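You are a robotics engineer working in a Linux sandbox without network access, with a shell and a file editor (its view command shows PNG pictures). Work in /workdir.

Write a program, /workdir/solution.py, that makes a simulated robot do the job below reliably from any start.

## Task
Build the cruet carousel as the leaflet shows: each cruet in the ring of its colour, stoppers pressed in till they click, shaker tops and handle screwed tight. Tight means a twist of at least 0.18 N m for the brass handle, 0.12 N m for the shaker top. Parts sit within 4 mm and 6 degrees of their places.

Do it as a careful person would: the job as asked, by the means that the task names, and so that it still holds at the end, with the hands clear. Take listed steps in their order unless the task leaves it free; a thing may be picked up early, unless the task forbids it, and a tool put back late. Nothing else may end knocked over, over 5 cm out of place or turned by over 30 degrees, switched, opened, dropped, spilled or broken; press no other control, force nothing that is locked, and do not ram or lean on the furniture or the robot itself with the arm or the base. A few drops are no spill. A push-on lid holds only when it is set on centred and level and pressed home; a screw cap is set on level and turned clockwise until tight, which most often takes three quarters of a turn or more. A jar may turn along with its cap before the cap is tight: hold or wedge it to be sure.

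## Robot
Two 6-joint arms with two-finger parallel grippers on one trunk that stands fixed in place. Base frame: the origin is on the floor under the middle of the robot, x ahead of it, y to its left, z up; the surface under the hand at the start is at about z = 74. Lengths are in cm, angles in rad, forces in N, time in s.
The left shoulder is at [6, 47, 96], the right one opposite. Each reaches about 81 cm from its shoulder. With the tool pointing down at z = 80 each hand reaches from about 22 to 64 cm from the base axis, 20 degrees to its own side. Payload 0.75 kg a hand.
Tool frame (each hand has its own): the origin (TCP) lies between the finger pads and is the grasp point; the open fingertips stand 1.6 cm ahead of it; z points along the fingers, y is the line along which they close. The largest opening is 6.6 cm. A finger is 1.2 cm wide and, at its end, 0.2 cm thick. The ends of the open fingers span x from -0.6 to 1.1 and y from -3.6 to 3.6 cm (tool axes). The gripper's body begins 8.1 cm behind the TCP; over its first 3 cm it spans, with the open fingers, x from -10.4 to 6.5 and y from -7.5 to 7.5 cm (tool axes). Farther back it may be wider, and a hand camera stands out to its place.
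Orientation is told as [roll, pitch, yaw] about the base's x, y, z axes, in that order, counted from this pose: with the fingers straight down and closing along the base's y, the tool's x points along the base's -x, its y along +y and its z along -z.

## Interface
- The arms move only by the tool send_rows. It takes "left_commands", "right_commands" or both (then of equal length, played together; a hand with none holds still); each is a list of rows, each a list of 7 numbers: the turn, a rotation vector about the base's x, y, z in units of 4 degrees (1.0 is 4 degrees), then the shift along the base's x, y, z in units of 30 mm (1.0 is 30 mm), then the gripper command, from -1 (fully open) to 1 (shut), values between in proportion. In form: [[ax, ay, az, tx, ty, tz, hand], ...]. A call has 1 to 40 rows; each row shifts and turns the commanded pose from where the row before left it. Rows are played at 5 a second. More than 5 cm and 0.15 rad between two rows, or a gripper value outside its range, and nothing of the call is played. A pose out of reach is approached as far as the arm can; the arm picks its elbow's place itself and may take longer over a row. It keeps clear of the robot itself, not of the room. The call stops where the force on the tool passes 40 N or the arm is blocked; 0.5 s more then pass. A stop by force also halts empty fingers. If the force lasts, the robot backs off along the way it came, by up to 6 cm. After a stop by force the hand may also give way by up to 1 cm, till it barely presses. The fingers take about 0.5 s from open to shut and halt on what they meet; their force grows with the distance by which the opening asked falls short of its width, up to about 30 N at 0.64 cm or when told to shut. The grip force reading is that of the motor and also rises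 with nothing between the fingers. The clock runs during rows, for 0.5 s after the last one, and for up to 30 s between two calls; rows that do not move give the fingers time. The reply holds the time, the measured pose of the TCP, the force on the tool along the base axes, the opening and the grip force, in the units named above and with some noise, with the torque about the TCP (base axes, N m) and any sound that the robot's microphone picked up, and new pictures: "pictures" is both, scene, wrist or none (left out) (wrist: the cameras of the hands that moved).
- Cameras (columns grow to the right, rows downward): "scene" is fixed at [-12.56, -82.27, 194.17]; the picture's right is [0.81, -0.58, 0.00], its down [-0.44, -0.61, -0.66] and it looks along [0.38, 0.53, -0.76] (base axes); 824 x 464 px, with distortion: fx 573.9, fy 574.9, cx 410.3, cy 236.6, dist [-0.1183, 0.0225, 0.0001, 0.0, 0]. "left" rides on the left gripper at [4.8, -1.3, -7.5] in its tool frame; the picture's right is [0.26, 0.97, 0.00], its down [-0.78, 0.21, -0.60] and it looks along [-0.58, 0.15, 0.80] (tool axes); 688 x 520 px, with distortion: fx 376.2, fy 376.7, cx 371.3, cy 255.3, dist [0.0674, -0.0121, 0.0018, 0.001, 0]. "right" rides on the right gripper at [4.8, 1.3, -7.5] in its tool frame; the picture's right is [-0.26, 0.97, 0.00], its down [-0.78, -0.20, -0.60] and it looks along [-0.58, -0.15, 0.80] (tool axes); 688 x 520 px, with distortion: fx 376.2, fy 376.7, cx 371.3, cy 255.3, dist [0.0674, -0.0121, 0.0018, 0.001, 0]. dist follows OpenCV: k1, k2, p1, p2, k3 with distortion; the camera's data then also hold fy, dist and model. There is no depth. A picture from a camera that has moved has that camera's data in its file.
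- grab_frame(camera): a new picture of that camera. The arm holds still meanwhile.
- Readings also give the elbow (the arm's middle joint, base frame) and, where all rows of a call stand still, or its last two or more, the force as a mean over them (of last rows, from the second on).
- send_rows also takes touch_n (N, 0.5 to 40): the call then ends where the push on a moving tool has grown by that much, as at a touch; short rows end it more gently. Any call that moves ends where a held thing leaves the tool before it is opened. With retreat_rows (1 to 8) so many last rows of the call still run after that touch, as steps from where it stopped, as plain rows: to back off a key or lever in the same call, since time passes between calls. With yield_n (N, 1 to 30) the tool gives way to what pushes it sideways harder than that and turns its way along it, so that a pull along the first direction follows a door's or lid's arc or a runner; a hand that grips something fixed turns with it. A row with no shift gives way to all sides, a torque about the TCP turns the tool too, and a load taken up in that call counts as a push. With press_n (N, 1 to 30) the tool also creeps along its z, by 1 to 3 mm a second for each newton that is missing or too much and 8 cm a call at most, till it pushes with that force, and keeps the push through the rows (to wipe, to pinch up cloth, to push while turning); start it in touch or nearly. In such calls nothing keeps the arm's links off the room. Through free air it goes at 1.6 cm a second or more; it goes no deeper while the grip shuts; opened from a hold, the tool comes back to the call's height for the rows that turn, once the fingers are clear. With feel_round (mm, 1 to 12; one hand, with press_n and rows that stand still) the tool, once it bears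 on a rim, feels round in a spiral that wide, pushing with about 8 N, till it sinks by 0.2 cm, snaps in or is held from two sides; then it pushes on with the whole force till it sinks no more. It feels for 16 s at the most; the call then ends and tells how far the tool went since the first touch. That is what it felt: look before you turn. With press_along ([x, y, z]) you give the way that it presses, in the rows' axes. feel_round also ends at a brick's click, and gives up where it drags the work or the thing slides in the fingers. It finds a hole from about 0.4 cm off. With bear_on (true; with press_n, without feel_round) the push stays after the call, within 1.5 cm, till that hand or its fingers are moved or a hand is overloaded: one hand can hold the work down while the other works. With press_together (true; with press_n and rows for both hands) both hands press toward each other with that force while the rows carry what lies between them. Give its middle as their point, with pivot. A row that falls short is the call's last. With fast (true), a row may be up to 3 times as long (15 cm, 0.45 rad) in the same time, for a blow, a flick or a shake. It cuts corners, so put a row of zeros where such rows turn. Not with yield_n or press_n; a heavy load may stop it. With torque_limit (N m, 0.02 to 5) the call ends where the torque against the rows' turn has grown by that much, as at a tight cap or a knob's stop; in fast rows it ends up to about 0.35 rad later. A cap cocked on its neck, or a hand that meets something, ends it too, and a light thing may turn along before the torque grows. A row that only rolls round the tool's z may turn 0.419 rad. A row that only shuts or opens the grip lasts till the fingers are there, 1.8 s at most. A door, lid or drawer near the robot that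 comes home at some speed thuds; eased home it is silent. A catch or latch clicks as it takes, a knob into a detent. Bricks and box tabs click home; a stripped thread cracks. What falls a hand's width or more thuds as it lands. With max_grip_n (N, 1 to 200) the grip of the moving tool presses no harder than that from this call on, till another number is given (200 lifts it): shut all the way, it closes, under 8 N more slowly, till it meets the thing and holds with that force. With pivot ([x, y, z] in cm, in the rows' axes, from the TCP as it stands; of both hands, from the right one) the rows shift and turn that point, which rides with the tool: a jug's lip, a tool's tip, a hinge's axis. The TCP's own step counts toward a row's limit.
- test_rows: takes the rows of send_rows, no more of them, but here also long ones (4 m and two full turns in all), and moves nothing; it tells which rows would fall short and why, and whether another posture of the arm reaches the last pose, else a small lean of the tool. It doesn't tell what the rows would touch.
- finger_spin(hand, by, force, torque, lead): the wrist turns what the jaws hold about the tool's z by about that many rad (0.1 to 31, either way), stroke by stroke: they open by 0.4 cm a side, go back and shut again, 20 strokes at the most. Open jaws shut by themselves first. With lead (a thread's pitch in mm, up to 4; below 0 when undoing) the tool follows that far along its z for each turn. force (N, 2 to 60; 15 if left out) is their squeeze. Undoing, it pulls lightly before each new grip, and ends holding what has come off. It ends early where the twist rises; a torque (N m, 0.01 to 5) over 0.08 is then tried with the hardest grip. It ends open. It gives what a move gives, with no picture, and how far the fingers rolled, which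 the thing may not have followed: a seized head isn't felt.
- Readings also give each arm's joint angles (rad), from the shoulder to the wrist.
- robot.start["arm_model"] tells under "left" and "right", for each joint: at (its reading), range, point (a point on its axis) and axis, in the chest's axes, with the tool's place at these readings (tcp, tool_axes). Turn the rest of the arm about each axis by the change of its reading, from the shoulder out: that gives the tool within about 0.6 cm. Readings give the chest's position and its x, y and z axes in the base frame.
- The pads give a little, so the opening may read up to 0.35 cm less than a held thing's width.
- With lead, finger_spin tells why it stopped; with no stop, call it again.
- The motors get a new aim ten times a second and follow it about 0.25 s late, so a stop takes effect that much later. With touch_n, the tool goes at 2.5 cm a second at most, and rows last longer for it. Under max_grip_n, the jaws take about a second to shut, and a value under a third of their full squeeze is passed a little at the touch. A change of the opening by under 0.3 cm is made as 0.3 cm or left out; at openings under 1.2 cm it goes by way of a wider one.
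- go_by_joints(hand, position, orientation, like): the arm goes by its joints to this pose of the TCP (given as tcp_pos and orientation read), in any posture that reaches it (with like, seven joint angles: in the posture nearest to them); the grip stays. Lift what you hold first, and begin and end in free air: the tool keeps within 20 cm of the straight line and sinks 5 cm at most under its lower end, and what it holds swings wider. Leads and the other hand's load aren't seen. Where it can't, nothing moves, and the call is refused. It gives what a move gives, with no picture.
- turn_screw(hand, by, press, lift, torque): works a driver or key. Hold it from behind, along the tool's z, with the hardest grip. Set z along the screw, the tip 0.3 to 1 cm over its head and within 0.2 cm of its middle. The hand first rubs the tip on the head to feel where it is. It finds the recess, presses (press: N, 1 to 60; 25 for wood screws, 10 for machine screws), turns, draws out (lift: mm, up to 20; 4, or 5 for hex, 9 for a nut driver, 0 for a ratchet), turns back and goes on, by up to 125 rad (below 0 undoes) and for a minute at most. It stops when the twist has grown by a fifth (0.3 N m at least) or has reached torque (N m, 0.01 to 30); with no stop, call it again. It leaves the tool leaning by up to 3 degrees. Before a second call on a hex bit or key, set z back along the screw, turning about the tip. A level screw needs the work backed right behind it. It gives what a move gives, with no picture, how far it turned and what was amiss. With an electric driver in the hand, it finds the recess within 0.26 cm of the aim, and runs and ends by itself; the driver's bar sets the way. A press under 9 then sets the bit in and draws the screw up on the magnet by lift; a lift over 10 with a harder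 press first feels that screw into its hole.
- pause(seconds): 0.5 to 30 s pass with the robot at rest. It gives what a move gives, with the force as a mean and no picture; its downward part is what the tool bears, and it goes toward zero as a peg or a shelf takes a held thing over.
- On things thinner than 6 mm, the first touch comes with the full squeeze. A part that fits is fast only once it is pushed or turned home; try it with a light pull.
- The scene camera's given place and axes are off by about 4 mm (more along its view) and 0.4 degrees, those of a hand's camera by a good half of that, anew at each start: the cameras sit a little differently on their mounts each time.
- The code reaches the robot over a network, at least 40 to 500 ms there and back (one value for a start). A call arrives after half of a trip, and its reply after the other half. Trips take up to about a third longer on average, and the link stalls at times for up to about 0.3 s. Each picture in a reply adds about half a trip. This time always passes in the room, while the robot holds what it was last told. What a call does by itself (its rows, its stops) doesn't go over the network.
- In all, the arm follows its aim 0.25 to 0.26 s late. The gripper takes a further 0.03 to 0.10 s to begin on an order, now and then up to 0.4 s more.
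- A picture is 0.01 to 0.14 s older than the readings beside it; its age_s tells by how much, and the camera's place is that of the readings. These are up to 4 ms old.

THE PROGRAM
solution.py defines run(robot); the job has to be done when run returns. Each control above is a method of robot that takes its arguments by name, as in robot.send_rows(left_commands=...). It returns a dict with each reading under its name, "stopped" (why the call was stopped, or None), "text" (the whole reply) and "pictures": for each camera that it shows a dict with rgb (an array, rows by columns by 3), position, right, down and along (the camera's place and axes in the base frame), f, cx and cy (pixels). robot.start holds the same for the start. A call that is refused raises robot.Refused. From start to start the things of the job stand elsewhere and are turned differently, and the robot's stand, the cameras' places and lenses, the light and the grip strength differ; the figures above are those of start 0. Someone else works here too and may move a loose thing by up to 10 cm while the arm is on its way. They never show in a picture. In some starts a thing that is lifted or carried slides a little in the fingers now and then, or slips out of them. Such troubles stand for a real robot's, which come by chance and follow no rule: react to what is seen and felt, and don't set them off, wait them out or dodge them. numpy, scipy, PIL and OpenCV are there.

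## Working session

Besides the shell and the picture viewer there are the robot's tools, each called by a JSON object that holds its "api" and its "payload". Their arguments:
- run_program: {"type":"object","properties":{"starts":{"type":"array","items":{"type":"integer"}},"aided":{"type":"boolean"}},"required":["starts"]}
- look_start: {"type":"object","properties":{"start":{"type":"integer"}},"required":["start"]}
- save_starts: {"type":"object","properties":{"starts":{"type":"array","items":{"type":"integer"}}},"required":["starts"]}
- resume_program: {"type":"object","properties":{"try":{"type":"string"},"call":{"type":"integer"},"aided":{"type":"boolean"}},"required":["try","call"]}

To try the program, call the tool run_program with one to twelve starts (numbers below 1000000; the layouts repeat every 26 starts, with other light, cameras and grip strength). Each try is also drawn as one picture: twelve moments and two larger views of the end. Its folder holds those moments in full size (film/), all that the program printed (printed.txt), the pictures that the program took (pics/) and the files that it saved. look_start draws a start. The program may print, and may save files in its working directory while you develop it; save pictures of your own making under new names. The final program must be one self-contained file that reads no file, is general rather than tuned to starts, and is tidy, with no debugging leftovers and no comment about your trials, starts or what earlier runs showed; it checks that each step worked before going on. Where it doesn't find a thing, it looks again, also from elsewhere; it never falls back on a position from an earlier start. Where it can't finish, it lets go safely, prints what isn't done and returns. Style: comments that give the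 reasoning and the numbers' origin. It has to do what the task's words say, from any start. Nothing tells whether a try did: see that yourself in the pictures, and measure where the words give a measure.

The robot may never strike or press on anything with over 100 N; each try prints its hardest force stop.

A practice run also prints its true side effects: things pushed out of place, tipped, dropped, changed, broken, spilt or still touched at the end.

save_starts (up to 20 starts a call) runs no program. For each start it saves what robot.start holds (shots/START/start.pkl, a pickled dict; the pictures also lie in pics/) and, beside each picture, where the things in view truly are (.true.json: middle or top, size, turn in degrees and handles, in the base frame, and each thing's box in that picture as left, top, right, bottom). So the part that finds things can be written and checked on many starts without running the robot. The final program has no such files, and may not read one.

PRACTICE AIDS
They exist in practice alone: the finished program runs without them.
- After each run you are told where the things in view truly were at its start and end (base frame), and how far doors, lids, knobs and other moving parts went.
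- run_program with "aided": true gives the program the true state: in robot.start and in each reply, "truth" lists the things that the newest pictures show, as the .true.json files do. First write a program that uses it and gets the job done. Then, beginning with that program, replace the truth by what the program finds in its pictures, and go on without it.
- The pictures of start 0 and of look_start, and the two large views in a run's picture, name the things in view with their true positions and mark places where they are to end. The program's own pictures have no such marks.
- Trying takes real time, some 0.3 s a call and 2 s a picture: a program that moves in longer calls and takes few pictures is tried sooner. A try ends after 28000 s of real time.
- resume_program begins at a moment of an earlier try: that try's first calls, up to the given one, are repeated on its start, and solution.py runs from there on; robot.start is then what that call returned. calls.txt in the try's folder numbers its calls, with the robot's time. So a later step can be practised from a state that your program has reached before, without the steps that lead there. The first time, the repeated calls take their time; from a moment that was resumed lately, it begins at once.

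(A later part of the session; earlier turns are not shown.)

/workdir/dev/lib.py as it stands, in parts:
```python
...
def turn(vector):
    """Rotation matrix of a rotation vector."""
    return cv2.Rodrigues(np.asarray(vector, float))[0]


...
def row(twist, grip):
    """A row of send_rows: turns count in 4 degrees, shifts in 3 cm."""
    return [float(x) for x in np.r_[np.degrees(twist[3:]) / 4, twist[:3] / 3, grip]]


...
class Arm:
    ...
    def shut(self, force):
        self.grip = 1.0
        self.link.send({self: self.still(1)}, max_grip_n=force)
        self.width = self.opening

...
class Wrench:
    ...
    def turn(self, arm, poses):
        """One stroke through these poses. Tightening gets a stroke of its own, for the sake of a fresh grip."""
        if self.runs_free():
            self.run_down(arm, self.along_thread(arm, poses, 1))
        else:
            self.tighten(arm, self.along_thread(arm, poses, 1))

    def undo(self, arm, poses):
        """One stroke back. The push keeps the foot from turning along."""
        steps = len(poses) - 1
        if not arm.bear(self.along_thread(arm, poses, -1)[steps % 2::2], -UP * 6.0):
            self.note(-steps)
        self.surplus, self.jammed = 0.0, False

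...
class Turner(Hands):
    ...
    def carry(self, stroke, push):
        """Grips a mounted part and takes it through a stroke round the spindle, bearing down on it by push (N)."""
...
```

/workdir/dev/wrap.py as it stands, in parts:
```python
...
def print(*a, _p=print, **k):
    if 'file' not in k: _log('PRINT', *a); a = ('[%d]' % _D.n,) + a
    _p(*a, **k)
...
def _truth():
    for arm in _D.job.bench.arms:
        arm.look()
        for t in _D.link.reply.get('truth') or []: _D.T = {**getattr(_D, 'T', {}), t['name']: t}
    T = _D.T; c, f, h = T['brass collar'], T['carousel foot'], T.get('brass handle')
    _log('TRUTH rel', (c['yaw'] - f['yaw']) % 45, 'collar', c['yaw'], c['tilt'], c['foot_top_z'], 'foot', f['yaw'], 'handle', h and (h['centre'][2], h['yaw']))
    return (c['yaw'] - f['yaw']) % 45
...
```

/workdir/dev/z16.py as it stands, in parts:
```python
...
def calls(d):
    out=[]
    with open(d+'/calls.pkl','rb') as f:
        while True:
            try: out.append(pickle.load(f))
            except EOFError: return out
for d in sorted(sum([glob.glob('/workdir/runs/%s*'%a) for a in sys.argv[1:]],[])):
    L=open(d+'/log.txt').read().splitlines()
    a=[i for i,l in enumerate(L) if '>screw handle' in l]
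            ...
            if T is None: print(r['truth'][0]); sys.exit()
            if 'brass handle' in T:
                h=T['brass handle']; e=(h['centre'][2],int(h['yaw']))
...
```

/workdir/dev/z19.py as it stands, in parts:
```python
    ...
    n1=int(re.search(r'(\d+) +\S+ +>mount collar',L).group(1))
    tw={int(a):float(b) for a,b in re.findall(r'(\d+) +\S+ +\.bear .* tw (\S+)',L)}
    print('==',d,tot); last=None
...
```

```bash
cd /workdir/dev; cat z16.py | head -30; cat > z20.py <<'EOF'
import sys; A=sys.argv[1:]; sys.argv=['x']
exec(open('z16.py').read().split('for d in sorted')[0])
for a in A:
    run,lo,hi=a.split(':'); d='/workdir/runs/'+run.replace('.','_start'); C=calls(d); L=open(d+'/log.txt').read()
    tw={int(a):float(b) for a,b in re.findall(r'(\d+) +\S+ +\.bear .* tw (\S+)',L)}
    ev={int(a):b for a,b in re.findall(r'(\d+) +\S+ +(\.turn.*|\.undo.*|>carry.*|\.shut.*)',L)}
    print('==',d); last=None; row=[]
    for n,nm,kk,r in C:
        if int(lo)<=n<=int(hi):
            T={t['name']:t for t in r.get('truth') or []}
            c,f,h,p=T.get('brass collar'),T.get('carousel foot'),T.get('brass handle'),[t for k,t in T.items() if 'platter' in k]
            if n in tw: row.append('%.2f'%tw[n])
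            if n in ev: print(n,'   ',' '.join(row),ev[n][:60]); row=[]
            if c and f:
                e=(np.round(np.array(c['centre'][:2])-f['centre'][:2],1).tolist(),c['foot_top_z'],c['tilt'],c['yaw'],(c['yaw']-f['yaw'])%45,p and (p[0]['yaw'],p[0]['tilt']))
                if e!=last: print(n,*e,'| h',h and (h['centre'][2],h['yaw']))
                last=e
EOF
PYTHONPATH=.:$PYTHONPATH python z20.py 036.38:380:570 036.57:480:680 036.34:580:670
```

```text
import pickle,glob,sys,re,numpy as np,os
def calls(d):
    out=[]
    with open(d+'/calls.pkl','rb') as f:
        while True:
            try: out.append(pickle.load(f))
            except EOFError: return out
for d in sorted(sum([glob.glob('/workdir/runs/%s*'%a) for a in sys.argv[1:]],[])):
    L=open(d+'/log.txt').read().splitlines()
    a=[i for i,l in enumerate(L) if '>screw handle' in l]
    if not a: continue
    a=a[0]; b=next(i for i in range(a,len(L)) if '== STEP' in L[i])
    n0,n1=int(L[a].split()[0]),int(L[b].split()[0])
    arms=''.join(re.search(r'stroke\(\S+ (\w)',l).group(1) for l in L[a:b] if '<screw_stroke' in l)
    tot=[l.split()[4] for l in L[a:b] if '.turn ' in l][-1]
    s=[]
    for n,name,k,r in calls(d):
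        if n0-3<=n<=n1+12 and r.get('truth'):
            T={t['name']:t for t in r['truth']} if isinstance(r['truth'][0],dict) and 'name' in r['truth'][0] else None
            if T is None: print(r['truth'][0]); sys.exit()
            if 'brass handle' in T:
                h=T['brass handle']; e=(h['centre'][2],int(h['yaw']))
                if not s or s[-1]!=e: s.append(e)
    print(os.path.basename(d),arms,tot,s)
== /workdir/runs/036_start38
380 [0.0, 0.0] [80.8, 81.8] 4 -140.0 20.0 (-120.0, 0) | h None
386      .shut w 2.50 grip 32.6
386 [0.0, 0.0] [80.8, 81.8] 4 -139.0 21.0 (-120.0, 0) | h None
387 [0.0, 0.0] [80.8, 81.8] 4 -140.0 20.0 (-120.0, 0) | h None
388     0.05 .turn turned 25.90 surplus 0.00 loose True
399      .shut w 2.50 grip 32.6
399 [0.0, 0.0] [80.8, 81.9] 4 -140.0 20.0 (-120.0, 0) | h None
400     0.04 .turn turned 26.04 surplus 0.00 loose True
410      .shut w 2.47 grip 33.0
424     0.08 0.01 0.04 0.01 0.04 0.02 0.05 0.04 0.07 0.06 0.08 0.06 0.03 0.05 .turn turned 31.22 surplus 0.00 loose True
435      .shut w 2.47 grip 32.6
439 [0.0, 0.0] [80.8, 81.8] 4 -140.0 20.0 (-120.0, 0) | h None
441 [0.0, 0.0] [80.8, 81.8] 3 -140.0 20.0 (-120.0, 0) | h None
442 [0.0, 0.1] [80.9, 81.8] 3 -140.0 20.0 (-120.0, 0) | h None
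443 [0.0, 0.1] [80.9, 81.8] 2 -140.0 20.0 (-120.0, 0) | h None
444 [0.0, 0.1] [80.9, 81.8] 1 -140.0 20.0 (-120.0, 0) | h None
446 [0.0, 0.1] [80.9, 81.8] 0 -140.0 20.0 (-120.0, 0) | h None
447 [0.0, 0.1] [80.9, 81.7] 0 -140.0 20.0 (-120.0, 0) | h None
448     0.06 0.01 0.04 0.02 0.02 0.06 0.04 0.03 0.00 0.08 0.08 0.06 0.25 .turn turned 36.33 surplus 0.00 loose True JAMMED
448 [0.0, 0.1] [80.9, 81.7] 0 -141.0 19.0 (-120.0, 0) | h None
458      .shut w 2.50 grip 33.2
459     -0.06 .undo turned 32.83 surplus 0.00 loose True
459 [-0.1, 0.1] [80.8, 81.8] 4 -141.0 19.0 (-120.0, 0) | h None
462      >carry stroke(0.42 r collar -0.42 [37.6  -3.61 82.83]/0.00) 
471      .shut w 2.68 grip 32.7
471 [-0.1, 0.1] [80.8, 81.8] 4 -140.0 20.0 (-120.0, 0) | h None
472 [0.0, 0.1] [80.8, 81.8] 4 -164.0 41.0 (-120.0, 0) | h None
474 [0.0, 0.1] [80.8, 81.8] 4 -165.0 40.0 (-120.0, 0) | h None
485     0.01 .shut w 2.50 grip 33.3
487 [0.0, 0.1] [80.8, 81.8] 3 -165.0 40.0 (-120.0, 0) | h None
489 [0.0, 0.1] [80.9, 81.8] 2 -165.0 40.0 (-120.0, 0) | h None
491 [0.0, 0.1] [80.9, 81.8] 1 -165.0 40.0 (-120.0, 0) | h None
493 [0.0, 0.1] [80.9, 81.8] 0 -165.0 40.0 (-120.0, 0) | h None
494 [0.0, 0.1] [80.9, 81.7] 0 -165.0 40.0 (-120.0, 0) | h None
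495 [0.0, 0.1] [80.9, 81.7] 0 -166.0 39.0 (-120.0, 0) | h None
496     0.01 0.01 0.02 0.09 0.04 0.00 0.00 0.04 0.19 0.21 0.31 .turn turned 36.40 surplus 0.00 loose True JAMMED
506      .shut w 2.50 grip 33.0
507     -0.06 .undo turned 32.90 surplus 0.00 loose True
507 [0.0, 0.1] [80.8, 81.8] 4 -166.0 39.0 (-120.0, 0) | h None
510      >carry stroke(0.42 r collar -0.42 [37.56 -3.63 82.85]/0.00) 
519      .shut w 2.52 grip 32.5
519 [0.0, 0.0] [80.9, 81.8] 2 -157.0 3.0 (-120.0, 0) | h None
520 [0.0, 0.0] [80.8, 81.8] 3 179.0 24.0 (-120.0, 0) | h None
522 [-0.1, 0.0] [80.8, 81.8] 3 179.0 24.0 (-120.0, 0) | h None
533     0.01 .shut w 2.50 grip 33.1
534 [-0.1, 0.1] [80.8, 81.8] 3 179.0 24.0 (-120.0, 0) | h None
535 [-0.1, 0.0] [80.8, 81.8] 3 179.0 24.0 (-120.0, 0) | h None
536 [0.0, 0.0] [80.9, 81.8] 3 179.0 24.0 (-120.0, 0) | h None
537 [0.0, 0.0] [80.9, 81.8] 2 179.0 24.0 (-120.0, 0) | h None
539 [0.0, 0.0] [80.9, 81.8] 1 178.0 23.0 (-120.0, 0) | h None
541 [0.0, 0.0] [80.9, 81.7] 1 178.0 23.0 (-120.0, 0) | h None
542 [0.0, 0.0] [80.9, 81.7] 0 178.0 23.0 (-120.0, 0) | h None
543 [0.0, 0.0] [80.9, 81.7] 0 177.0 22.0 (-120.0, 0) | h None
544 [0.0, 0.0] [80.9, 81.7] 0 173.0 18.0 (-120.0, 0) | h None
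545 [0.0, 0.0] [80.9, 81.7] 0 169.0 14.0 (-120.0, 0) | h None
546 [0.0, 0.0] [80.9, 81.7] 0 168.0 13.0 (-120.0, 0) | h None
547     0.03 0.00 0.04 0.01 0.07 -0.00 0.03 0.08 0.07 0.05 0.06 0.05 0.09 0.09 .turn turned 38.08 surplus 0.00 loose True
547 [0.0, 0.0] [80.9, 81.7] 0 166.0 11.0 (-120.0, 0) | h None
558      .shut w 2.47 grip 33.2
559 [0.0, 0.0] [80.9, 81.7] 0 165.0 10.0 (-120.0, 0) | h None
560 [0.0, 0.0] [80.9, 81.7] 0 163.0 8.0 (-120.0, 0) | h None
561     0.09 0.34 0.43 .turn turned 38.64 surplus 0.34 loose False
561 [0.0, 0.0] [80.9, 81.7] 0 161.0 6.0 (-120.0, 0) | h None
== /workdir/runs/036_start57
480 [0.0, 0.0] [80.8, 81.8] 4 -117.0 24.0 (-123.0, 0) | h (85.0, -33.0)
483      .shut w 2.51 grip 32.7
488 [-0.1, 0.0] [80.8, 81.8] 4 -118.0 24.0 (-124.0, 0) | h (85.0, -134.0)
490     -0.08 -0.08 -0.11 -0.10 -0.14 -0.14 -0.09 .turn turned 30.80 surplus 0.00 loose True
500      .shut w 2.49 grip 33.0
505 [-0.1, 0.0] [80.8, 81.8] 3 -118.0 24.0 (-124.0, 0) | h (84.9, 72.0)
506     -0.02 -0.09 -0.12 -0.07 -0.08 0.01 .turn turned 32.97 surplus 0.00 loose True
516      .shut w 2.48 grip 32.9
517 [-0.1, 0.0] [80.9, 81.8] 3 -118.0 24.0 (-124.0, 0) | h (84.9, 43.0)
518 [-0.1, 0.0] [80.9, 81.8] 2 -118.0 24.0 (-124.0, 0) | h (84.9, 18.0)
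520 [-0.1, 0.1] [80.9, 81.8] 1 -119.0 23.0 (-124.0, 0) | h (84.9, -31.0)
521 [0.0, 0.1] [80.9, 81.8] 0 -119.0 24.0 (-124.0, 0) | h (84.9, -55.0)
522 [0.0, 0.1] [80.9, 81.7] 0 -119.0 24.0 (-124.0, 0) | h (84.9, -80.0)
523     0.04 -0.08 -0.08 -0.08 -0.02 -0.09 -0.02 .turn turned 35.35 surplus 0.00 loose True
524 [0.0, 0.1] [80.9, 81.7] 0 -120.0 23.0 (-124.0, 0) | h (84.9, -92.0)
533      .shut w 2.49 grip 33.1
533 [0.0, 0.0] [80.9, 81.7] 0 -120.0 23.0 (-124.0, 0) | h (84.9, -92.0)
535     0.11 0.25 .turn turned 35.49 surplus 0.00 loose True JAMMED
535 [0.0, 0.0] [80.9, 81.7] 0 -121.0 22.0 (-124.0, 0) | h (84.9, -98.0)
546      .shut w 2.49 grip 32.8
547     0.12 .undo turned 33.11 surplus 0.00 loose True
547 [0.0, 0.0] [80.9, 81.8] 3 -121.0 22.0 (-124.0, 0) | h (84.9, 40.0)
550      >carry stroke(0.42 r collar -0.42 [41.35 -1.56 82.84]/0.00) 
557      .shut w 3.35 grip 32.8
557 [-0.1, 0.1] [80.9, 81.8] 2 -121.0 22.0 (-124.0, 0) | h (84.9, 40.0)
560 [-0.1, 0.1] [80.9, 81.8] 2 -121.0 22.0 (-123.0, 0) | h (84.9, 40.0)
571      >carry stroke(0.31 r collar -0.31 [41.91 -1.97 82.71]/0.00) 
580      .shut w 2.53 grip 32.8
580 [0.0, 0.0] [80.9, 81.8] 2 -115.0 28.0 (-123.0, 0) | h (84.9, 41.0)
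581 [0.0, 0.0] [80.9, 81.8] 2 -132.0 11.0 (-123.0, 0) | h (84.9, 24.0)
583 [0.0, 0.0] [80.9, 81.8] 1 -132.0 11.0 (-123.0, 0) | h (84.9, 24.0)
588     0.02 >carry stroke(0.11 r collar -0.11 [41.92 -1.97 82.83]/0.00) 
595      .shut w 2.67 grip 33.3
595 [0.0, 0.0] [80.9, 81.8] 1 -131.0 12.0 (-123.0, 0) | h (84.9, 24.0)
596 [0.0, 0.0] [80.9, 81.8] 1 -137.0 6.0 (-123.0, 0) | h (84.9, 24.0)
597 [0.0, -0.1] [80.9, 81.8] 1 -137.0 6.0 (-123.0, 0) | h (84.9, 24.0)
598 [0.0, -0.1] [80.9, 81.8] 2 -137.0 6.0 (-123.0, 0) | h (84.9, 24.0)
610     0.01 .shut w 2.49 grip 32.6
613 [0.0, -0.1] [80.9, 81.8] 1 -137.0 6.0 (-123.0, 0) | h (84.9, -28.0)
615 [0.0, -0.1] [80.9, 81.7] 0 -137.0 6.0 (-123.0, 0) | h (84.9, -77.0)
616     -0.02 -0.08 -0.03 -0.06 -0.09 0.19 .turn turned 35.28 surplus 0.00 loose True JAMMED
616 [0.0, -0.1] [80.9, 81.7] 0 -138.0 5.0 (-123.0, 0) | h (84.9, -99.0)
627      .shut w 2.49 grip 33.2
627 [0.0, -0.1] [80.9, 81.7] 0 -138.0 5.0 (-124.0, 0) | h (84.9, -99.0)
628     0.09 .undo turned 32.69 surplus 0.00 loose True
628 [0.0, 0.0] [80.8, 81.8] 3 -137.0 5.0 (-123.0, 0) | h (84.9, 49.0)
631      >carry stroke(0.42 r collar -0.42 [41.87 -1.99 82.8 ]/0.00) 
639      .shut w 2.67 grip 32.9
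639 [-0.1, 0.0] [81.0, 81.8] 0 -137.0 5.0 (-123.0, 0) | h (84.9, 50.0)
640 [0.1, 0.0] [80.9, 81.8] 0 -161.0 26.0 (-123.0, 0) | h (84.9, 50.0)
641 [0.0, 0.0] [80.9, 81.8] 1 -161.0 26.0 (-123.0, 0) | h (84.9, 50.0)
642 [0.0, 0.0] [80.8, 81.8] 3 -161.0 26.0 (-123.0, 0) | h (84.9, 50.0)
653     0.02 .shut w 2.48 grip 32.5
654 [0.0, 0.0] [80.9, 81.8] 3 -161.0 26.0 (-123.0, 0) | h (84.9, 45.0)
655 [0.0, 0.0] [80.9, 81.8] 2 -161.0 26.0 (-123.0, 0) | h (84.9, 21.0)
657 [0.0, -0.1] [80.9, 81.8] 1 -161.0 27.0 (-123.0, 0) | h (84.9, -27.0)
658 [0.0, -0.1] [80.9, 81.8] 0 -161.0 27.0 (-123.0, 0) | h (84.9, -52.0)
659 [0.0, -0.1] [80.9, 81.7] 0 -161.0 27.0 (-123.0, 0) | h (84.9, -76.0)
660     0.01 0.00 -0.01 0.04 0.03 0.06 0.04 .turn turned 35.07 surplus 0.00 loose True
660 [0.0, -0.1] [80.9, 81.7] 0 -162.0 26.0 (-123.0, 0) | h (84.9, -88.0)
670      .shut w 2.49 grip 33.2
672     0.05 0.49 .turn turned 35.56 surplus 0.00 loose True JAMMED
672 [0.0, -0.1] [80.9, 81.7] 0 -163.0 25.0 (-123.0, 0) | h (84.9, -103.0)
== /workdir/runs/036_start34
580 [0.0, 0.0] [80.9, 81.7] 0 -39.0 35.0 (-121.0, 0) | h (84.9, 129.0)
584      >carry stroke(0.26 l collar -0.26 [38.57 -0.3  82.77]/0.00) 
593      .shut w 2.69 grip 28.7
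593 [0.0, 0.0] [80.9, 81.8] 2 -39.0 35.0 (-121.0, 0) | h (84.9, 129.0)
594 [0.0, -0.1] [80.9, 81.8] 1 -54.0 20.0 (-121.0, 0) | h (84.9, 129.0)
596 [0.0, -0.1] [80.9, 81.8] 2 -54.0 20.0 (-121.0, 0) | h (84.9, 129.0)
611     0.01 .shut w 2.52 grip 29.5
613 [0.0, -0.1] [80.9, 81.8] 2 -55.0 19.0 (-121.0, 0) | h (84.9, 99.0)
614 [-0.1, 0.0] [80.9, 81.8] 1 -55.0 19.0 (-121.0, 0) | h (84.9, 75.0)
616 [-0.1, 0.0] [80.9, 81.7] 0 -55.0 19.0 (-121.0, 0) | h (84.9, 26.0)
618     0.06 -0.02 -0.06 -0.00 -0.01 0.17 0.28 .turn turned 35.77 surplus 0.00 loose True JAMMED
619 [-0.1, 0.0] [80.9, 81.7] 0 -56.0 18.0 (-121.0, 0) | h (84.9, 0.0)
629      .shut w 2.52 grip 28.8
629 [-0.1, 0.0] [80.9, 81.7] 0 -55.0 19.0 (-121.0, 0) | h (84.9, 0.0)
630     -0.04 .undo turned 32.97 surplus 0.00 loose True
630 [-0.1, 0.0] [80.8, 81.8] 3 -55.0 19.0 (-121.0, 0) | h (84.9, 160.0)
633      >carry stroke(0.42 l collar -0.42 [38.59 -0.29 82.79]/0.00) 
642      .shut w 2.62 grip 29.5
642 [-0.1, 0.0] [80.9, 81.8] 3 -57.0 17.0 (-121.0, 0) | h (84.9, 161.0)
643 [-0.1, 0.0] [80.9, 81.8] 2 -81.0 38.0 (-121.0, 0) | h (84.9, 161.0)
645 [-0.1, 0.0] [80.8, 81.8] 3 -81.0 38.0 (-121.0, 0) | h (84.9, 161.0)
656     0.02 .shut w 2.48 grip 29.6
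658 [-0.1, 0.0] [80.9, 81.8] 2 -81.0 38.0 (-121.0, 0) | h (84.9, 133.0)
660 [-0.1, 0.0] [80.9, 81.8] 1 -81.0 38.0 (-121.0, 0) | h (84.9, 85.0)
662 [-0.1, 0.0] [80.9, 81.8] 0 -81.0 38.0 (-121.0, 0) | h (84.9, 37.0)
663     0.02 0.01 -0.03 -0.02 -0.04 -0.00 0.05 .turn turned 35.56 surplus 0.00 loose True
663 [-0.1, 0.0] [80.9, 81.7] 0 -81.0 38.0 (-121.0, 0) | h (84.9, 13.0)
```

```bash
cd /workdir; cat src/g_arm.py
```

```text
FULL_OPENING = 6.6
WRIST_REACH = 59.2  # shoulder to wrist; the arm is straight at 60.6, and steers badly just before
ELBOW_AT_REACH = 0.62  # the elbow's angle there


class Trouble(Exception):
    """A step did not go as planned."""


class Slipped(Trouble):
    """A part has left the hand."""


def row(twist, grip):
    """A row of send_rows: turns count in 4 degrees, shifts in 3 cm."""
    return [float(x) for x in np.r_[np.degrees(twist[3:]) / 4, twist[:3] / 3, grip]]


class Link:
    """The line to the robot; keeps the newest readings and notes when a click is heard."""

    def __init__(self, robot):
        self.robot = robot
        self.reply = dict(robot.start)
        self.clicked = False

    def call(self, name, **arguments):
        try:
            answer = getattr(self.robot, name)(**arguments)
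        except self.robot.Refused as refusal:
            raise Trouble("the robot refused: %s" % refusal) from refusal
        self.reply.update(answer)
        sounds = " ".join(line for line in answer["text"].splitlines() if line.startswith("heard"))
        self.clicked |= "snap" in sounds or "click" in sounds
        return answer

    def send(self, rows_by_arm, **options):
        """Plays rows, 40 at a call, for one hand or both; returns why they were stopped, or None."""
        length = max(len(rows) for rows in rows_by_arm.values())
        for first in range(0, length, 40):
            commands = {arm.side + "_commands": (rows + arm.still(length - len(rows)))[first:first + 40]
                        for arm, rows in rows_by_arm.items()}
            answer = self.call("send_rows", **commands, **options)
            if answer["stopped"] or "out of reach" in answer["text"]:
                for arm in rows_by_arm:  # after that the command is the measured pose
                    arm.slack, arm.strain = np.zeros(6), np.zeros(6)
                break
        return self.reply["stopped"]


class Arm:
    """Moves one hand to true poses, in spite of reading errors and joint friction."""

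    # A joint follows its command only once that leads by PLAY, and then pushes by STIFF (N m per rad)
    # for each further lead. Both are from comparing commands with readings.
    PLAY = np.radians([0.2, 0.65, 0.25, 0.2, 0.25, 0.3])
    STIFF = np.array([43.0, 265.0, 227.0, 10.4, 37.0, 10.4])
    RUN = np.radians([0.7, 1.6, 0.8, 1.0, 1.0, 1.5])  # a run well beyond the play

    def __init__(self, link, side):
        self.link, self.side = link, side
        self.sign = 1.0 if side == "left" else -1.0
        self.chain = Chain(link.reply, side)
        self.eye = np.array([4.8, -1.3 * self.sign, -7.5])  # its camera, in tool axes
        self.slack = np.zeros(6)  # how far each joint's command is thought to lead it
        self.strain = np.zeros(6)  # and how much farther, since something is in the hand's way
        self.aim = None
        self.grip = -1.0
        self.held, self.hold, self.width = None, None, 0.0  # the part in the hand, its pose in tool axes, its width

    def reading(self, name):
        return self.link.reply[self.side + "_" + name]

    @property
    def opening(self):
        return float(self.reading("grip_width"))

    @property
    def bend(self):
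        """1 while the wrist is bent down, as for all work from above; -1 while it is bent up."""
        return math.copysign(1.0, self.reading("joint angles")[Chain.JOINTS[4]])

    def read_pose(self):
        R = Rotation.from_euler("xyz", self.reading("orientation")).as_matrix()
        return Pose(self.reading("tcp_pos"), R @ TOOL_DOWN)

    def joints(self):
        """Read joint angles, sharpened by the tool's pose, which is told more finely."""
        q = np.array(self.reading("joint angles"))[Chain.JOINTS]
        miss = self.chain.frames(q)[0].twist_to(self.read_pose())
        J = self.chain.jacobian(q) * np.array([1, 1, 1, 20, 20, 20])[:, None]
        return q + np.linalg.solve(J.T @ J + 0.5 * np.eye(6), J.T @ (miss * [1, 1, 1, 20, 20, 20]))

    def pose(self):
        return self.chain.correction(self.joints()) @ self.read_pose()

    def held_pose(self):
        return self.pose() @ self.hold

    def skin(self, q):
        """Points on the open hand and the forearm at these joint angles."""
        _, axes, points = self.chain.frames(q)
        along = unit(points[4] - points[2])
        forearm = Pose(points[2], np.c_[axes[2], np.cross(along, axes[2]), along])
        hand = self.chain.true_pose(q).apply(np.r_[BODY_POINTS, finger_points(FULL_OPENING)])
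        return np.r_[hand, forearm.apply(FOREARM.points)]

    def bearing(self, point):
        """The heading from the shoulder to a point."""
        return math.atan2(point[1] - self.chain.shoulder[1], point[0] - self.chain.shoulder[0])

    def distance(self, points):
        """The level distance from the shoulder."""
        return np.linalg.norm(points[..., :2] - self.chain.shoulder[:2], axis=-1)

    def reach_left(self, pose):
        """How much nearer than its limit the wrist is for this pose (cm)."""
        wrist = pose.p - pose.R[:, 2] * np.linalg.norm(self.chain.tool.p - self.chain.points[4])
        return WRIST_REACH - np.linalg.norm(wrist - self.chain.shoulder - self.chain.errors[12:15])

    def within_reach(self, pose):
        """The pose, leant outward as far as is needed, which keeps the fingertips in place; after that, drawn in."""
        while self.reach_left(pose) < 0 and self.distance(pose.p) > 20.0:
            out = heading(self.bearing(pose.p))
            if pose.R[:, 2] @ out < 0.5:
                pose = pose.moved(np.r_[0, 0, 0, 0.015 * np.cross(out, UP)])
            else:
                pose = pose.shifted(-0.3 * out)
        return pose

    def joints_for(self, pose, bend=None):
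        """The joint readings at which the hand truly has this pose, its wrist bent as now or as given; else None."""
        bend = bend or self.bend
        q = self.chain.solve(self.chain.base().inverse() @ pose, bend) if self.reach_left(pose) > -0.9 else None
        if q is None:
            return None
        q = q - self.chain.errors[:6]
        inside = (q > self.chain.limits[:, 0] + 0.04) & (q < self.chain.limits[:, 1] - 0.04)
        return q if inside.all() and bend * q[4] > 0.12 else None

    def turns_through(self, poses):
        """Whether the hand can go through these poses without a joint meeting its limit."""
        path = [self.joints_for(pose) for pose in poses[::4] + poses[-1:]]
        return all(q is not None for q in path) and np.abs(np.diff(path, axis=0)).max() < 1.5

    def must_reach(self, pose, bend=None):
        q = self.joints_for(pose, bend)
        if q is None:
            raise Trouble("the %s hand can't reach %s" % (self.side, np.round(pose.p, 1)))
        return q

    def way(self, start, goal, pace):
        """Joint angles a row apart from start to goal, with gentle ends and at most pace cm a row.

        The wrist's joints turn evenly, so they never pass a limit. The fingertips go straight but
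        for a bend round the shoulder, so the way is in reach if both its ends are. Where the elbow
        would come near to straight, and might flip over, the wrist makes up for it.
        """
        a, b = self.chain.true_pose(start).p, self.chain.true_pose(goal).p
        centre, swing = self.chain.shoulder * [1, 1, 0], wrap(self.bearing(b) - self.bearing(a))
        rows = max(np.linalg.norm(b - a) / pace, np.linalg.norm(goal - start) / 0.13)
        ramp = min(2, int(rows / 2))
        steps = np.r_[np.arange(1, ramp + 1) / (ramp + 1), np.ones(max(1, math.ceil(rows - ramp)))]
        steps = np.r_[steps, steps[:ramp][::-1]]
        path, straightest = [], min(start[2], goal[2], ELBOW_AT_REACH) - 0.01
        for share in np.cumsum(steps) / steps.sum():
            unswung = (1 - share) * (a - centre) + share * turn(-UP * swing) @ (b - centre)
            point = centre + turn(UP * swing * share) @ unswung
            q = start + (goal - start) * share
            for _ in range(3):
                free = [0, 1, 2] if q[2] > straightest else [0, 1, 4]
                J = self.chain.jacobian(q)[:3, free]
                q[free] += np.linalg.solve(J.T @ J + 10.0 * np.eye(3), J.T @ (point - self.chain.true_pose(q).p))
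                q[2] = max(q[2], straightest)
            path.append(q)
        return path

    def path_through(self, goals, pace):
        """The way through several joint postures; it halts a row at each, as the arm would cut the corner."""
        path = [self.joints()]
        for goal in goals:
            path += self.way(path[-1], goal, pace) + [goal]
        return path[1:-1]

    def still(self, count):
        return [row(np.zeros(6), self.grip)] * count

    def rows_for(self, path):
        """Rows that take the joints along path, each joint's command leading it by its play."""
        q = self.joints()
        command = self.chain.frames(q + self.slack + self.strain)[0]
        rows, self.strain, self.aim = [], np.zeros(6), path[-1]
        for aim in path:
            # A joint that has hardly anything to do is left in its friction.
            urge = np.clip(np.abs(aim - q) / np.radians(0.12) - 0.25, 0, 1)
            self.slack = self.slack + urge * (np.sign(aim - q) * self.PLAY - self.slack)
            q, target = aim, self.chain.frames(aim + self.slack)[0]
            twist = command.twist_to(target)
            pieces = math.ceil(max(np.linalg.norm(twist[:3]) / 4.9, np.linalg.norm(twist[3:]) / 0.147, 1e-9))
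            rows += [row(twist / pieces, self.grip)] * pieces
            command = target
        return rows

    def play(self, rows, **options):
        """Sends rows and makes sure that what the hand held is still in it."""
        stopped = self.link.send({self: rows}, **options)
        if self.held and stopped:
            self.link.send({self: self.still(2)})  # gives empty fingers the time to shut
        if self.held and self.has_lost():
            raise Slipped("the %s slipped out of the hand" % self.held.kind)
        return stopped

    def has_lost(self):
        return self.opening < self.width - 0.7

    def move(self, *goals, pace=4.0):
        """A move through free air."""
        stopped = self.play(self.rows_for(self.path_through([self.must_reach(goal) for goal in goals], pace)))
        if stopped or np.linalg.norm(self.pose().p - goals[-1].p) > 3.0:  # friction accounts for half of that
            raise Trouble(stopped or "the %s hand fell short of its goal" % self.side)

    def bend_over(self, goal):
        """Goes to a pose with the wrist bent the other way: by joints, as rows can't steer through its dead point."""
        bend = -self.bend
        q = self.must_reach(goal, bend)
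        pose = self.chain.frames(q)[0]
        angles = Rotation.from_matrix(pose.R @ TOOL_DOWN).as_euler("xyz")
        answer = self.link.call("go_by_joints", hand=self.side, position=pose.p.tolist(), orientation=angles.tolist(),
                                like=np.insert(q, 2, 0.0).tolist())
        self.slack, self.strain = np.zeros(6), np.zeros(6)
        if answer["stopped"] or self.bend != bend:
            raise Trouble(answer["stopped"] or "the %s wrist did not bend over" % self.side)

    def approach(self, goal, pace):
        """Comes to goal from 1.5 cm above, on a last run in which every joint slides one way.

        Joints that have no part in coming down still go by more than their play, so that they all
        stop the same distance behind their commands each time.
        """
        q = self.must_reach(goal)
        down = np.linalg.lstsq(self.chain.jacobian(q), np.r_[-1.5 * UP, 0, 0, 0], rcond=1e-4)[0]
        run = np.where(np.abs(down) > 0.0015, np.sign(down), 1.0) * np.maximum(np.abs(down), self.RUN)
        path = self.path_through([q - run], pace)
        stopped = self.play(self.rows_for(path + [q - run * share for share in (1.0, 0.65, 0.3, 0.0)]))
        if stopped:
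            raise Trouble(stopped)

    def line_up(self, goal, tolerance):
        """Approaches goal again and again, till friction leaves the held part or the fingertips close enough to it."""
        point = self.hold.p if self.held else UP * TIP_Z
        for count in range(2, 9):
            self.approach(goal, pace=1.5)
            if np.linalg.norm((self.pose().apply(point) - goal.apply(point))[:2]) < tolerance:
                break
            # Chance and a steady error both play in: aim off by a shrinking share of each miss.
            self.strain = (1 - 1 / count) * (self.aim - self.joints())

    def push(self, goal, pace=0.5, **options):
        """Moves to a goal that something may keep the hand from."""
        stopped = self.play(self.rows_for(self.way(self.joints(), self.must_reach(goal), pace)), **options)
        if not stopped:
            self.strain = self.aim - self.joints()
        return stopped

    def lower(self, goal, pace, **options):
        """Like push, but from free air: there only friction has kept the hand off its aim, so that is made up for."""
        self.strain = np.zeros(6)
        return self.push(goal, pace, **options)

    def bear(self, poses, force, **options):
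        """Goes through poses, a row each, while pushing on what is there with force (N, base axes).

        Simply aiming deeper would make the soft arm skid outward by half as much. Instead each
        joint's command leads by its own share of the load, so the push is straight.
        """
        path = [q + self.chain.jacobian(q)[:3].T @ force / 100 / self.STIFF for q in map(self.must_reach, poses)]
        before = self.joints() + self.strain
        ramp = [before + (path[0] - before) * share for share in (0.33, 0.67)]
        stopped = self.play(self.rows_for(ramp + path) + self.still(2), **options)
        if not stopped:
            self.strain = self.aim - self.joints()
        return stopped

    def relax(self):
        """Takes the command back to where the hand is, so that it does not jump on letting go."""
        q = self.joints()
        twist = self.chain.frames(q + self.slack + self.strain)[0].twist_to(self.chain.frames(q)[0])
        twist[3:5] = 0.0  # a miss in tilt is mostly the command's own drift, which this would double
        self.slack, self.strain = np.zeros(6), np.zeros(6)
        self.link.send({self: [row(twist / 3, self.grip)] * 3})

    def ask_opening(self, width):
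        """Sets the opening that the next rows ask for."""
        self.grip = float(np.clip(1 - 2 * width / FULL_OPENING, -1, 1))

    def set_opening(self, width):
        self.ask_opening(width)
        self.link.send({self: self.still(1)})

    def shut(self, force):
        self.grip = 1.0
        self.link.send({self: self.still(1)}, max_grip_n=force)
        self.width = self.opening

    def facing(self, target, distance, yaw, lean):
        """The pose at which the camera sees target from that distance, between the fingertips."""
        R = attitude(yaw, lean)
        return Pose(target - R @ (self.eye + distance * unit(np.array([0.0, 0.0, 2.5]) - self.eye)), R)

    def holding_at(self, point, R, axis=UP):
        """The pose nearest to the axes R at which the held part is at point, along axis."""
        own = R @ self.hold.R[:, 2]
        tip = np.cross(own, axis)
        R = turn(unit(tip) * math.atan2(np.linalg.norm(tip), own @ axis)) @ R
        return Pose(point - R @ self.hold.p, R)

    def look(self):
        picture = self.link.call("grab_frame", camera=self.side)["pictures"][self.side]
        return View(picture, self.chain, self.joints(), self.read_pose(), self.opening)
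```

```bash
cd /workdir; cat src/l_hands.py; grep -n "GRIPS" -A16 src/h_plan.py | head -70
```

```text
def slides(tool, part, reach, swing):
    """The twists by which a part can have slid between the pads: along them, and about the line between them."""
    spins = np.outer(np.arange(-round(swing / 0.08), round(swing / 0.08) + 1) * 0.08, tool.R[:, 1])
    shifts = shift_grid(tool.R[:, 0], tool.R[:, 2], reach, max(0.07, reach / 10))
    return np.concatenate([shifts + np.r_[np.cross(spin, part.pose.p - tool.p), spin] for spin in spins])


class Hands:
    """Taking parts, and putting them down or into their seats."""

    def __init__(self, robot):
        self.bench = Bench(Link(robot))
        self.scout, self.carousel = Scout(self.bench), Carousel(self.bench)

    def over(self, arm, goal):
        """A pose for the empty hand well above another."""
        top = self.bench.clear_above(arm, goal)
        return arm.within_reach(top.shifted(UP * max(0.0, OVER_TRAYS - top.p[2])))

    def sight(self, thing, views):
        """Finds a loose part close to where it was."""
        things = self.bench.things
        if thing.kind != "ball":
            scan([thing], shift_grid(X_AXIS, Y_AXIS, 0.6, 0.08), views, things)
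        if len(thing.pieces) > 1:
            find_spin(thing, views)
        # The hand may shade a ball's glint; if it has gone, the fingers will tell.
        if fit([([thing], (0.25, 0.25, 0, 0, 0, 0.08))], views, things)[thing] < SEEN and thing.kind != "ball":
            self.scout.miss(thing)
            raise Trouble("the %s is not where it was" % thing.kind)

    def see_carousel(self, views):
        if not self.carousel.see(views):
            raise Trouble("the carousel is not where it was")

    def come_down(self, arm, pose):
        """Lowers the empty hand. The joints' friction can pass for a touch, but not three times over."""
        blocked = (arm.lower(pose, pace=1.5, touch_n=20) or arm.pose().p[2] > pose.p[2] + 1.0 for _ in range(3))
        if arm.pose().p[2] > pose.p[2] and all(blocked):
            raise Trouble("the %s hand met something on its way down" % arm.side)

    def close_on(self, arm, kind, goal, force):
        """Lowers the open hand onto a part and grips it.

        It comes down in stages that each make up for the last one's miss: some parts offer only 7 mm to grip.
        """
        over = arm.within_reach(self.bench.clear_above(arm, goal))
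        self.come_down(arm, over)
        for _ in range(2):  # with as little as 5 mm to spare, a finger that comes down at a slant lands on the part
            if np.linalg.norm((arm.pose().apply(UP * TIP_Z) - over.apply(UP * TIP_Z))[:2]) > 0.35:
                arm.lower(over, pace=1.0)
        self.come_down(arm, goal.shifted(UP * 0.5))
        for _ in range(2):
            if arm.pose().p[2] > goal.p[2] + 0.15:
                arm.lower(goal, pace=0.3)
        arm.shut(force)
        if abs(arm.width - GRIPS[kind][0] + 0.15) > 0.4:  # the pads give by up to 3.5 mm
            raise Trouble("the fingers missed the %s" % kind)

    def pick(self, thing, plan):
        arm, bench, goal = plan.arm, self.bench, plan.take @ plan.grip
        # The camera looks ahead of the fingers, so a hand that leans outward has the part below its picture.
        blind = self.over(arm, goal).local(thing.middle())[0] > 2.5
        if blind:
            self.sight(thing, bench.view_of(thing.middle(), 23.0))
        bench.make_way(arm, goal)
        arm.ask_opening(plan.opening)
        bench.travel(arm, self.over(arm, goal))
        if not blind:
            self.sight(thing, [arm.look()])
        frame = min(frames_of(thing), key=lambda f: np.linalg.norm(f.R - plan.take.R))
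        if plan.opening < open_for(thing.kind):
            arm.line_up(arm.within_reach(bench.clear_above(arm, frame @ plan.grip)), 0.12)
        force = 20 if thing.kind == "ball" else 30  # a ball can squirt out
        try:
            self.close_on(arm, thing.kind, frame @ plan.grip, force)
        except Trouble:
            self.scout.miss(thing)
            raise
        arm.held, arm.hold = thing, arm.pose().inverse() @ thing.pose
        arm.hold.p[1] -= arm.hold.apply(UP * GRIPS[thing.kind][2])[1]  # the fingers have centred it
        bench.rise(arm)

    def let_go(self, arm):
        """Opens the fingers to where they have most room, lest one of them drags the part along, and lifts the hand."""
        arm.relax()
        pose = arm.pose()
        if arm.held:
            arm.held.pose, arm.held = arm.held_pose(), None
        if arm.grip == 1.0:
            posts = self.bench.posts()
            posts = posts[posts[:, 3] > pose.apply(UP * TIP_Z)[2] + 0.3]
            widths = np.minimum(arm.opening + RELEASE * np.array([1.0, 1.4, 1.9, 2.4]), FULL_OPENING)
            arm.set_opening(max(widths, key=lambda width: gap(pose.apply(finger_points(width)), posts)))
        self.bench.rise(arm)

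    def look(self, arm, host=None):
        """Measures how the part lies in the hand and, in the same pictures, where its host is.

        Tells whether the part shows in the hand about as it was taken.
        """
        views, things, part = self.bench.views(arm), self.bench.things, arm.held
        loose = [([part], (0.1, 0.1, 0.1, 0.03, 0.03, 0.03))]
        if host:
            self.see_carousel(views)
            loose.append((self.carousel.parts(), (0.05, 0.05, 0.03, 0.003, 0.003, 0.01)))
            if host.kind in CRUETS:  # it has 1.3 mm of play in its ring
                scan([host], shift_grid(X_AXIS, Y_AXIS, 0.22, 0.05), views, things)
                loose.append(([host], (0.08, 0.08, 0.03, 0.005, 0.005, 0)))
        tool, trials = views[0].tool, []
        # If it shows poorly, it may have slid in the fingers; but a wide search also finds more by chance.
        for reach, swing, chance in ((0.4, 0.0, 0.0), (1.2, 0.5, 0.04)):
            part.pose = tool @ arm.hold
            if part.kind != "ball":
                scan([part], slides(tool, part, reach, swing), views, things)
            share = fit(loose, views, things, (4, 3, 2, 2), True)[part]
            trials.append((share - chance, tool.inverse() @ part.pose))
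            if share > LIKELY:
                break
        share, hold = max(trials, key=lambda trial: trial[0])
        if share > SEEN:
            arm.hold = hold
        return share > SEEN or part.kind == "ball"

    def passes(self, arm, seat, R, catch, aside):
        """Pushes the part 5 mm past a height at which it could catch; tells whether it went."""
        arm.push(arm.holding_at(seat.place(catch - 0.5) + aside, R), pace=0.5)
        x, y, z = arm.held_pose().p - seat.place()
        return z < catch - 0.17 and math.hypot(x, y) < 0.5

    def insert(self, arm, seat, R):
        """Brings the held part into its seat, with the hand's axes near R."""
        bench, entry = self.bench, seat.catches[0]
        near = arm.holding_at(seat.place(entry + 2.5), R)
        bench.watch(arm, seat.place(entry), [near.shifted(-UP * 2.0), near.shifted(UP * 4.0)])
        top = arm.within_reach(bench.clear_above(arm, near))
        bench.travel(arm, top)
        if top.p[2] > near.p[2] + 0.6:  # the way down passes close by other parts
            self.look(arm, seat.host)
        for attempt in range(7):
            arm.approach(arm.holding_at(seat.place(entry + 1.0), R), pace=1.5)
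            if not self.look(arm, seat.host):
                raise Trouble("the %s does not lie in the hand as it should" % arm.held.kind)
            # After two failures the pictures may be off by a millimetre: try all round.
            aside = heading(2.4 * attempt) * (0.12 if attempt > 1 else 0.0)
            arm.line_up(arm.holding_at(seat.place(entry + 0.35) + aside, R), seat.tolerance)
            if all(self.passes(arm, seat, R, catch, aside) for catch in seat.catches):
                arm.push(arm.holding_at(seat.place(seat.lowest) + aside, R), pace=0.6)
                # One that stays 4 mm above its rest is cocked; if it does so thrice, it is the height that errs.
                if arm.held_pose().p[2] < seat.place(seat.lowest + 0.65)[2] or attempt > 1:
                    return
        raise Trouble("the %s does not go in" % arm.held.kind)

    def mount(self, thing, seat, plan):
        """Takes a part to its seat, and makes sure that it stays there."""
        arm = plan.arm
        self.pick(thing, plan)
        self.bench.link.clicked = False
        self.insert(arm, seat, (plan.put @ plan.grip).R)
        self.let_go(arm)
        if not self.carousel.takes(self.bench.views(arm), thing, seat):
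            self.scout.miss(thing)
            raise Trouble("the %s does not show in its seat" % thing.kind)

    def free_spots(self, thing, arms):
        """The roomiest places on the trays for a part, preferably near it and in easy reach of one of the arms."""
        bench = self.bench
        grid = np.array([(x, y, 0.0) for x in np.arange(-14, 15.0) for y in np.arange(-13, 14.0)])
        spots = np.concatenate([tray.pose.apply(grid) for tray in bench.trays])
        spots[:, 2] = TRAY
        posts = bench.posts(thing)
        posts = posts[posts[:, 3] > TRAY + 0.2]
        room = (np.linalg.norm(spots[:, None, :2] - posts[:, :2], axis=2) - posts[:, 2]).min(axis=1) - thing.size
        far = np.min([arm.distance(spots) for arm in arms], axis=0)
        merit = np.minimum(room, 4.0) - 0.04 * thing.away(spots) - 0.1 * np.abs(far - 46.0) - 100.0 * (room < 0.3)
        best = []
        while len(best) < 3 and (not best or merit.max() > -50.0):
            best.append(spots[merit.argmax()])
            merit[np.linalg.norm(spots - best[-1], axis=1) < 4.0] = -math.inf
        return best

    def put_down(self, arm, frame, R, doubted=False):
        """Sets the held part down in a frame, with the hand's axes near R. Where in doubt, it is searched for anew."""
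        bench, thing, axis = self.bench, arm.held, frame.R[:, 2]
        goal = arm.holding_at(frame.p, R, axis)
        bench.make_way(arm, goal)
        bench.observer = None
        bench.travel(arm, arm.within_reach(bench.clear_above(arm, goal, 2.0)))
        doubted |= not self.look(arm)
        arm.approach(arm.holding_at(frame.p + UP * 0.6, R, axis), pace=1.2)
        arm.push(arm.holding_at(frame.p - UP * 0.2, R, axis), pace=0.3)
        self.let_go(arm)
        thing.pose = Pose([*thing.pose.p[:2], frame.p[2]], frame.R)
        if doubted:
            self.scout.miss(thing)

    def put_back(self, arm):
        """Returns the held part to a tray, the way up that it is."""
        thing = arm.held
        self.bench.rise(arm)
        thing.pose = arm.held_pose()
        rest = min(rests(thing.kind), key=lambda r: abs(r.tilt() - thing.pose.tilt()))
        frames = [resting(thing.kind, rest, spot, k * math.pi / 12)
                  for spot in self.free_spots(thing, [arm]) for k in range(24)]
        x, y, _ = thing.pose.R[:, 2]
        grip = Pose(thing.pose.p, turn(UP * math.atan2(y, x)) @ rest.R).inverse() @ arm.pose()
        _, frame = best_stance(arm, frames, grip, [arm.opening + RELEASE], self.bench.posts(), None, 3.0)
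        if frame is None:
            raise Trouble("there is no place for the %s" % thing.kind)
        self.put_down(arm, frame, (frame @ grip).R, doubted=True)  # the trouble may be that it is upside down

    def set_up(self, thing, make_room=True):
        """Moves a part one step nearer to standing upright in a roomy place.

        One that is upside down, or lies where the hand can't raise it, is first laid down crosswise to
        the arm: there the wrist can lean either way. If it is hemmed in, a neighbour is moved instead.
        """
        bench, spots, now = self.bench, self.free_spots(thing, self.bench.arms), thing.pose
        stood = [frame for spot in spots for frame in frames_at(spot)]
        plan = Plan() if thing.inverted() else bench.plan(thing, stood, 3.0)
        for spot, yaw in itertools.product(spots, (1.8, -1.8, 1.2, -1.2, 2.4, -2.4)):
            if plan.sound() or thing.upright():
                break
            bearing = min(bench.arms, key=lambda arm: arm.distance(spot)).bearing(spot)
            laid = thing.pose = resting(thing.kind, rests(thing.kind)[1], spot, bearing + yaw)
            raisable, thing.pose = bench.plan(thing, stood, 3.0).sound(), now
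            if raisable:
                plan = max(plan, bench.plan(thing, frames_at(laid.p, laid.R[:, 2]), 3.0), key=lambda p: p.merit)
        if not plan.bearable():
            others = [t for t in bench.things if t.upright() and t is not thing and t not in self.carousel.parts()]
            others = [t for t in others if t.away(thing.middle()) < t.radius + 10.0]  # the hand's body is that wide
            if not (others and make_room):
                self.scout.miss(thing)  # it may have been mistaken, so it is searched for anew
                raise Trouble("there is no clear grip for the %s" % thing.kind)
            return self.set_up(max(others, key=lambda t: t.height - t.away(thing.middle())), False)
        self.pick(thing, plan)
        self.put_down(plan.arm, plan.put, (plan.put @ plan.grip).R)
5:GRIPS = {
6-    "foot": (1.2, 2.0, 3.4),
7-    "cage": (2.8, 1.15, 1.5),
8-    "ball": (2.0, 0.7, 1.0),
9-    "platter": (3.38, 1.3, 2.4),
10-    "collar": (2.8, 0.13, 0.5),
11-    "handle": (2.5, 4.2, 5.25),
12-    "pepper": (4.0, 2.0, 3.3),
13-    "salt": (4.0, 2.0, 3.3),
14-    "chilli": (4.0, 2.2, 3.5),
15-    "vinegar": (4.0, 2.4, 3.7),
16-    "soy": (4.0, 2.4, 3.7),
17-    "lid": (1.38, 1.45, 2.05),
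18-    "stopper": (2.2, 1.1, 1.7),
19-    "top": (3.32, 0.3, 0.9),
20-}
21-
--
25:    _, lowest, best = GRIPS[kind]
26-    corner = 0.6 * abs(math.sin(lean))  # a leaning fingertip dips by half its width
27-    depth = float(np.clip((best - lowest - corner) / math.cos(lean), 0.2, TIP_Z))
28-    R = attitude(0.0, lean)
29-    return Pose(UP * (lowest + corner + depth * math.cos(lean)) - R @ [x, 0.0, TIP_Z - depth], R)
30-
31-
32-def side_grip(kind, lean):
33-    """Like grip_pose, for turning a part over: the fingertips keep 2 mm off the ground, whether it lies or stands."""
34:    width, _, best = GRIPS[kind]
35-    sine, cosine = abs(math.sin(lean)), math.cos(lean)
36-    height = best - 0.15
37-    below = height if cosine > 0 else KINDS[kind][0][0].height - height
38-    lying = (width / 2 - 0.2 - 0.6 * abs(cosine)) / sine
39-    standing = (below - 0.2 - 0.6 * sine) / max(abs(cosine), 0.01)
40-    depth = min(TIP_Z, lying, standing)
41-    R = attitude(0.0, lean)
42-    return Pose(UP * height - R @ [PAD_X, 0.0, TIP_Z - max(depth, 0.2)], R)
43-
44-
45-def gap(points, posts, above=1.0):
46-    """The least distance from points to posts (x, y, radius, top); height over a post counts above times."""
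47-    low, high = points.min(axis=0), points.max(axis=0)
48-    grown = posts[:, 2:3] + 3.0
49-    posts = posts[((posts[:, :2] > low[:2] - grown) & (posts[:, :2] < high[:2] + grown)).all(axis=1)
50-                  & (posts[:, 3] > low[2] - 3.0)]
--
124:    return min(GRIPS[kind][0] + 2 * spare, FULL_OPENING)
125-
126-
127-SPARES = {0.8: 0.0, 0.5: 0.3, 0.3: 0.6}  # where room is short it may be less: what each costs in merit
128-RELEASE = 1.0  # the fingers open by this much to let go
```

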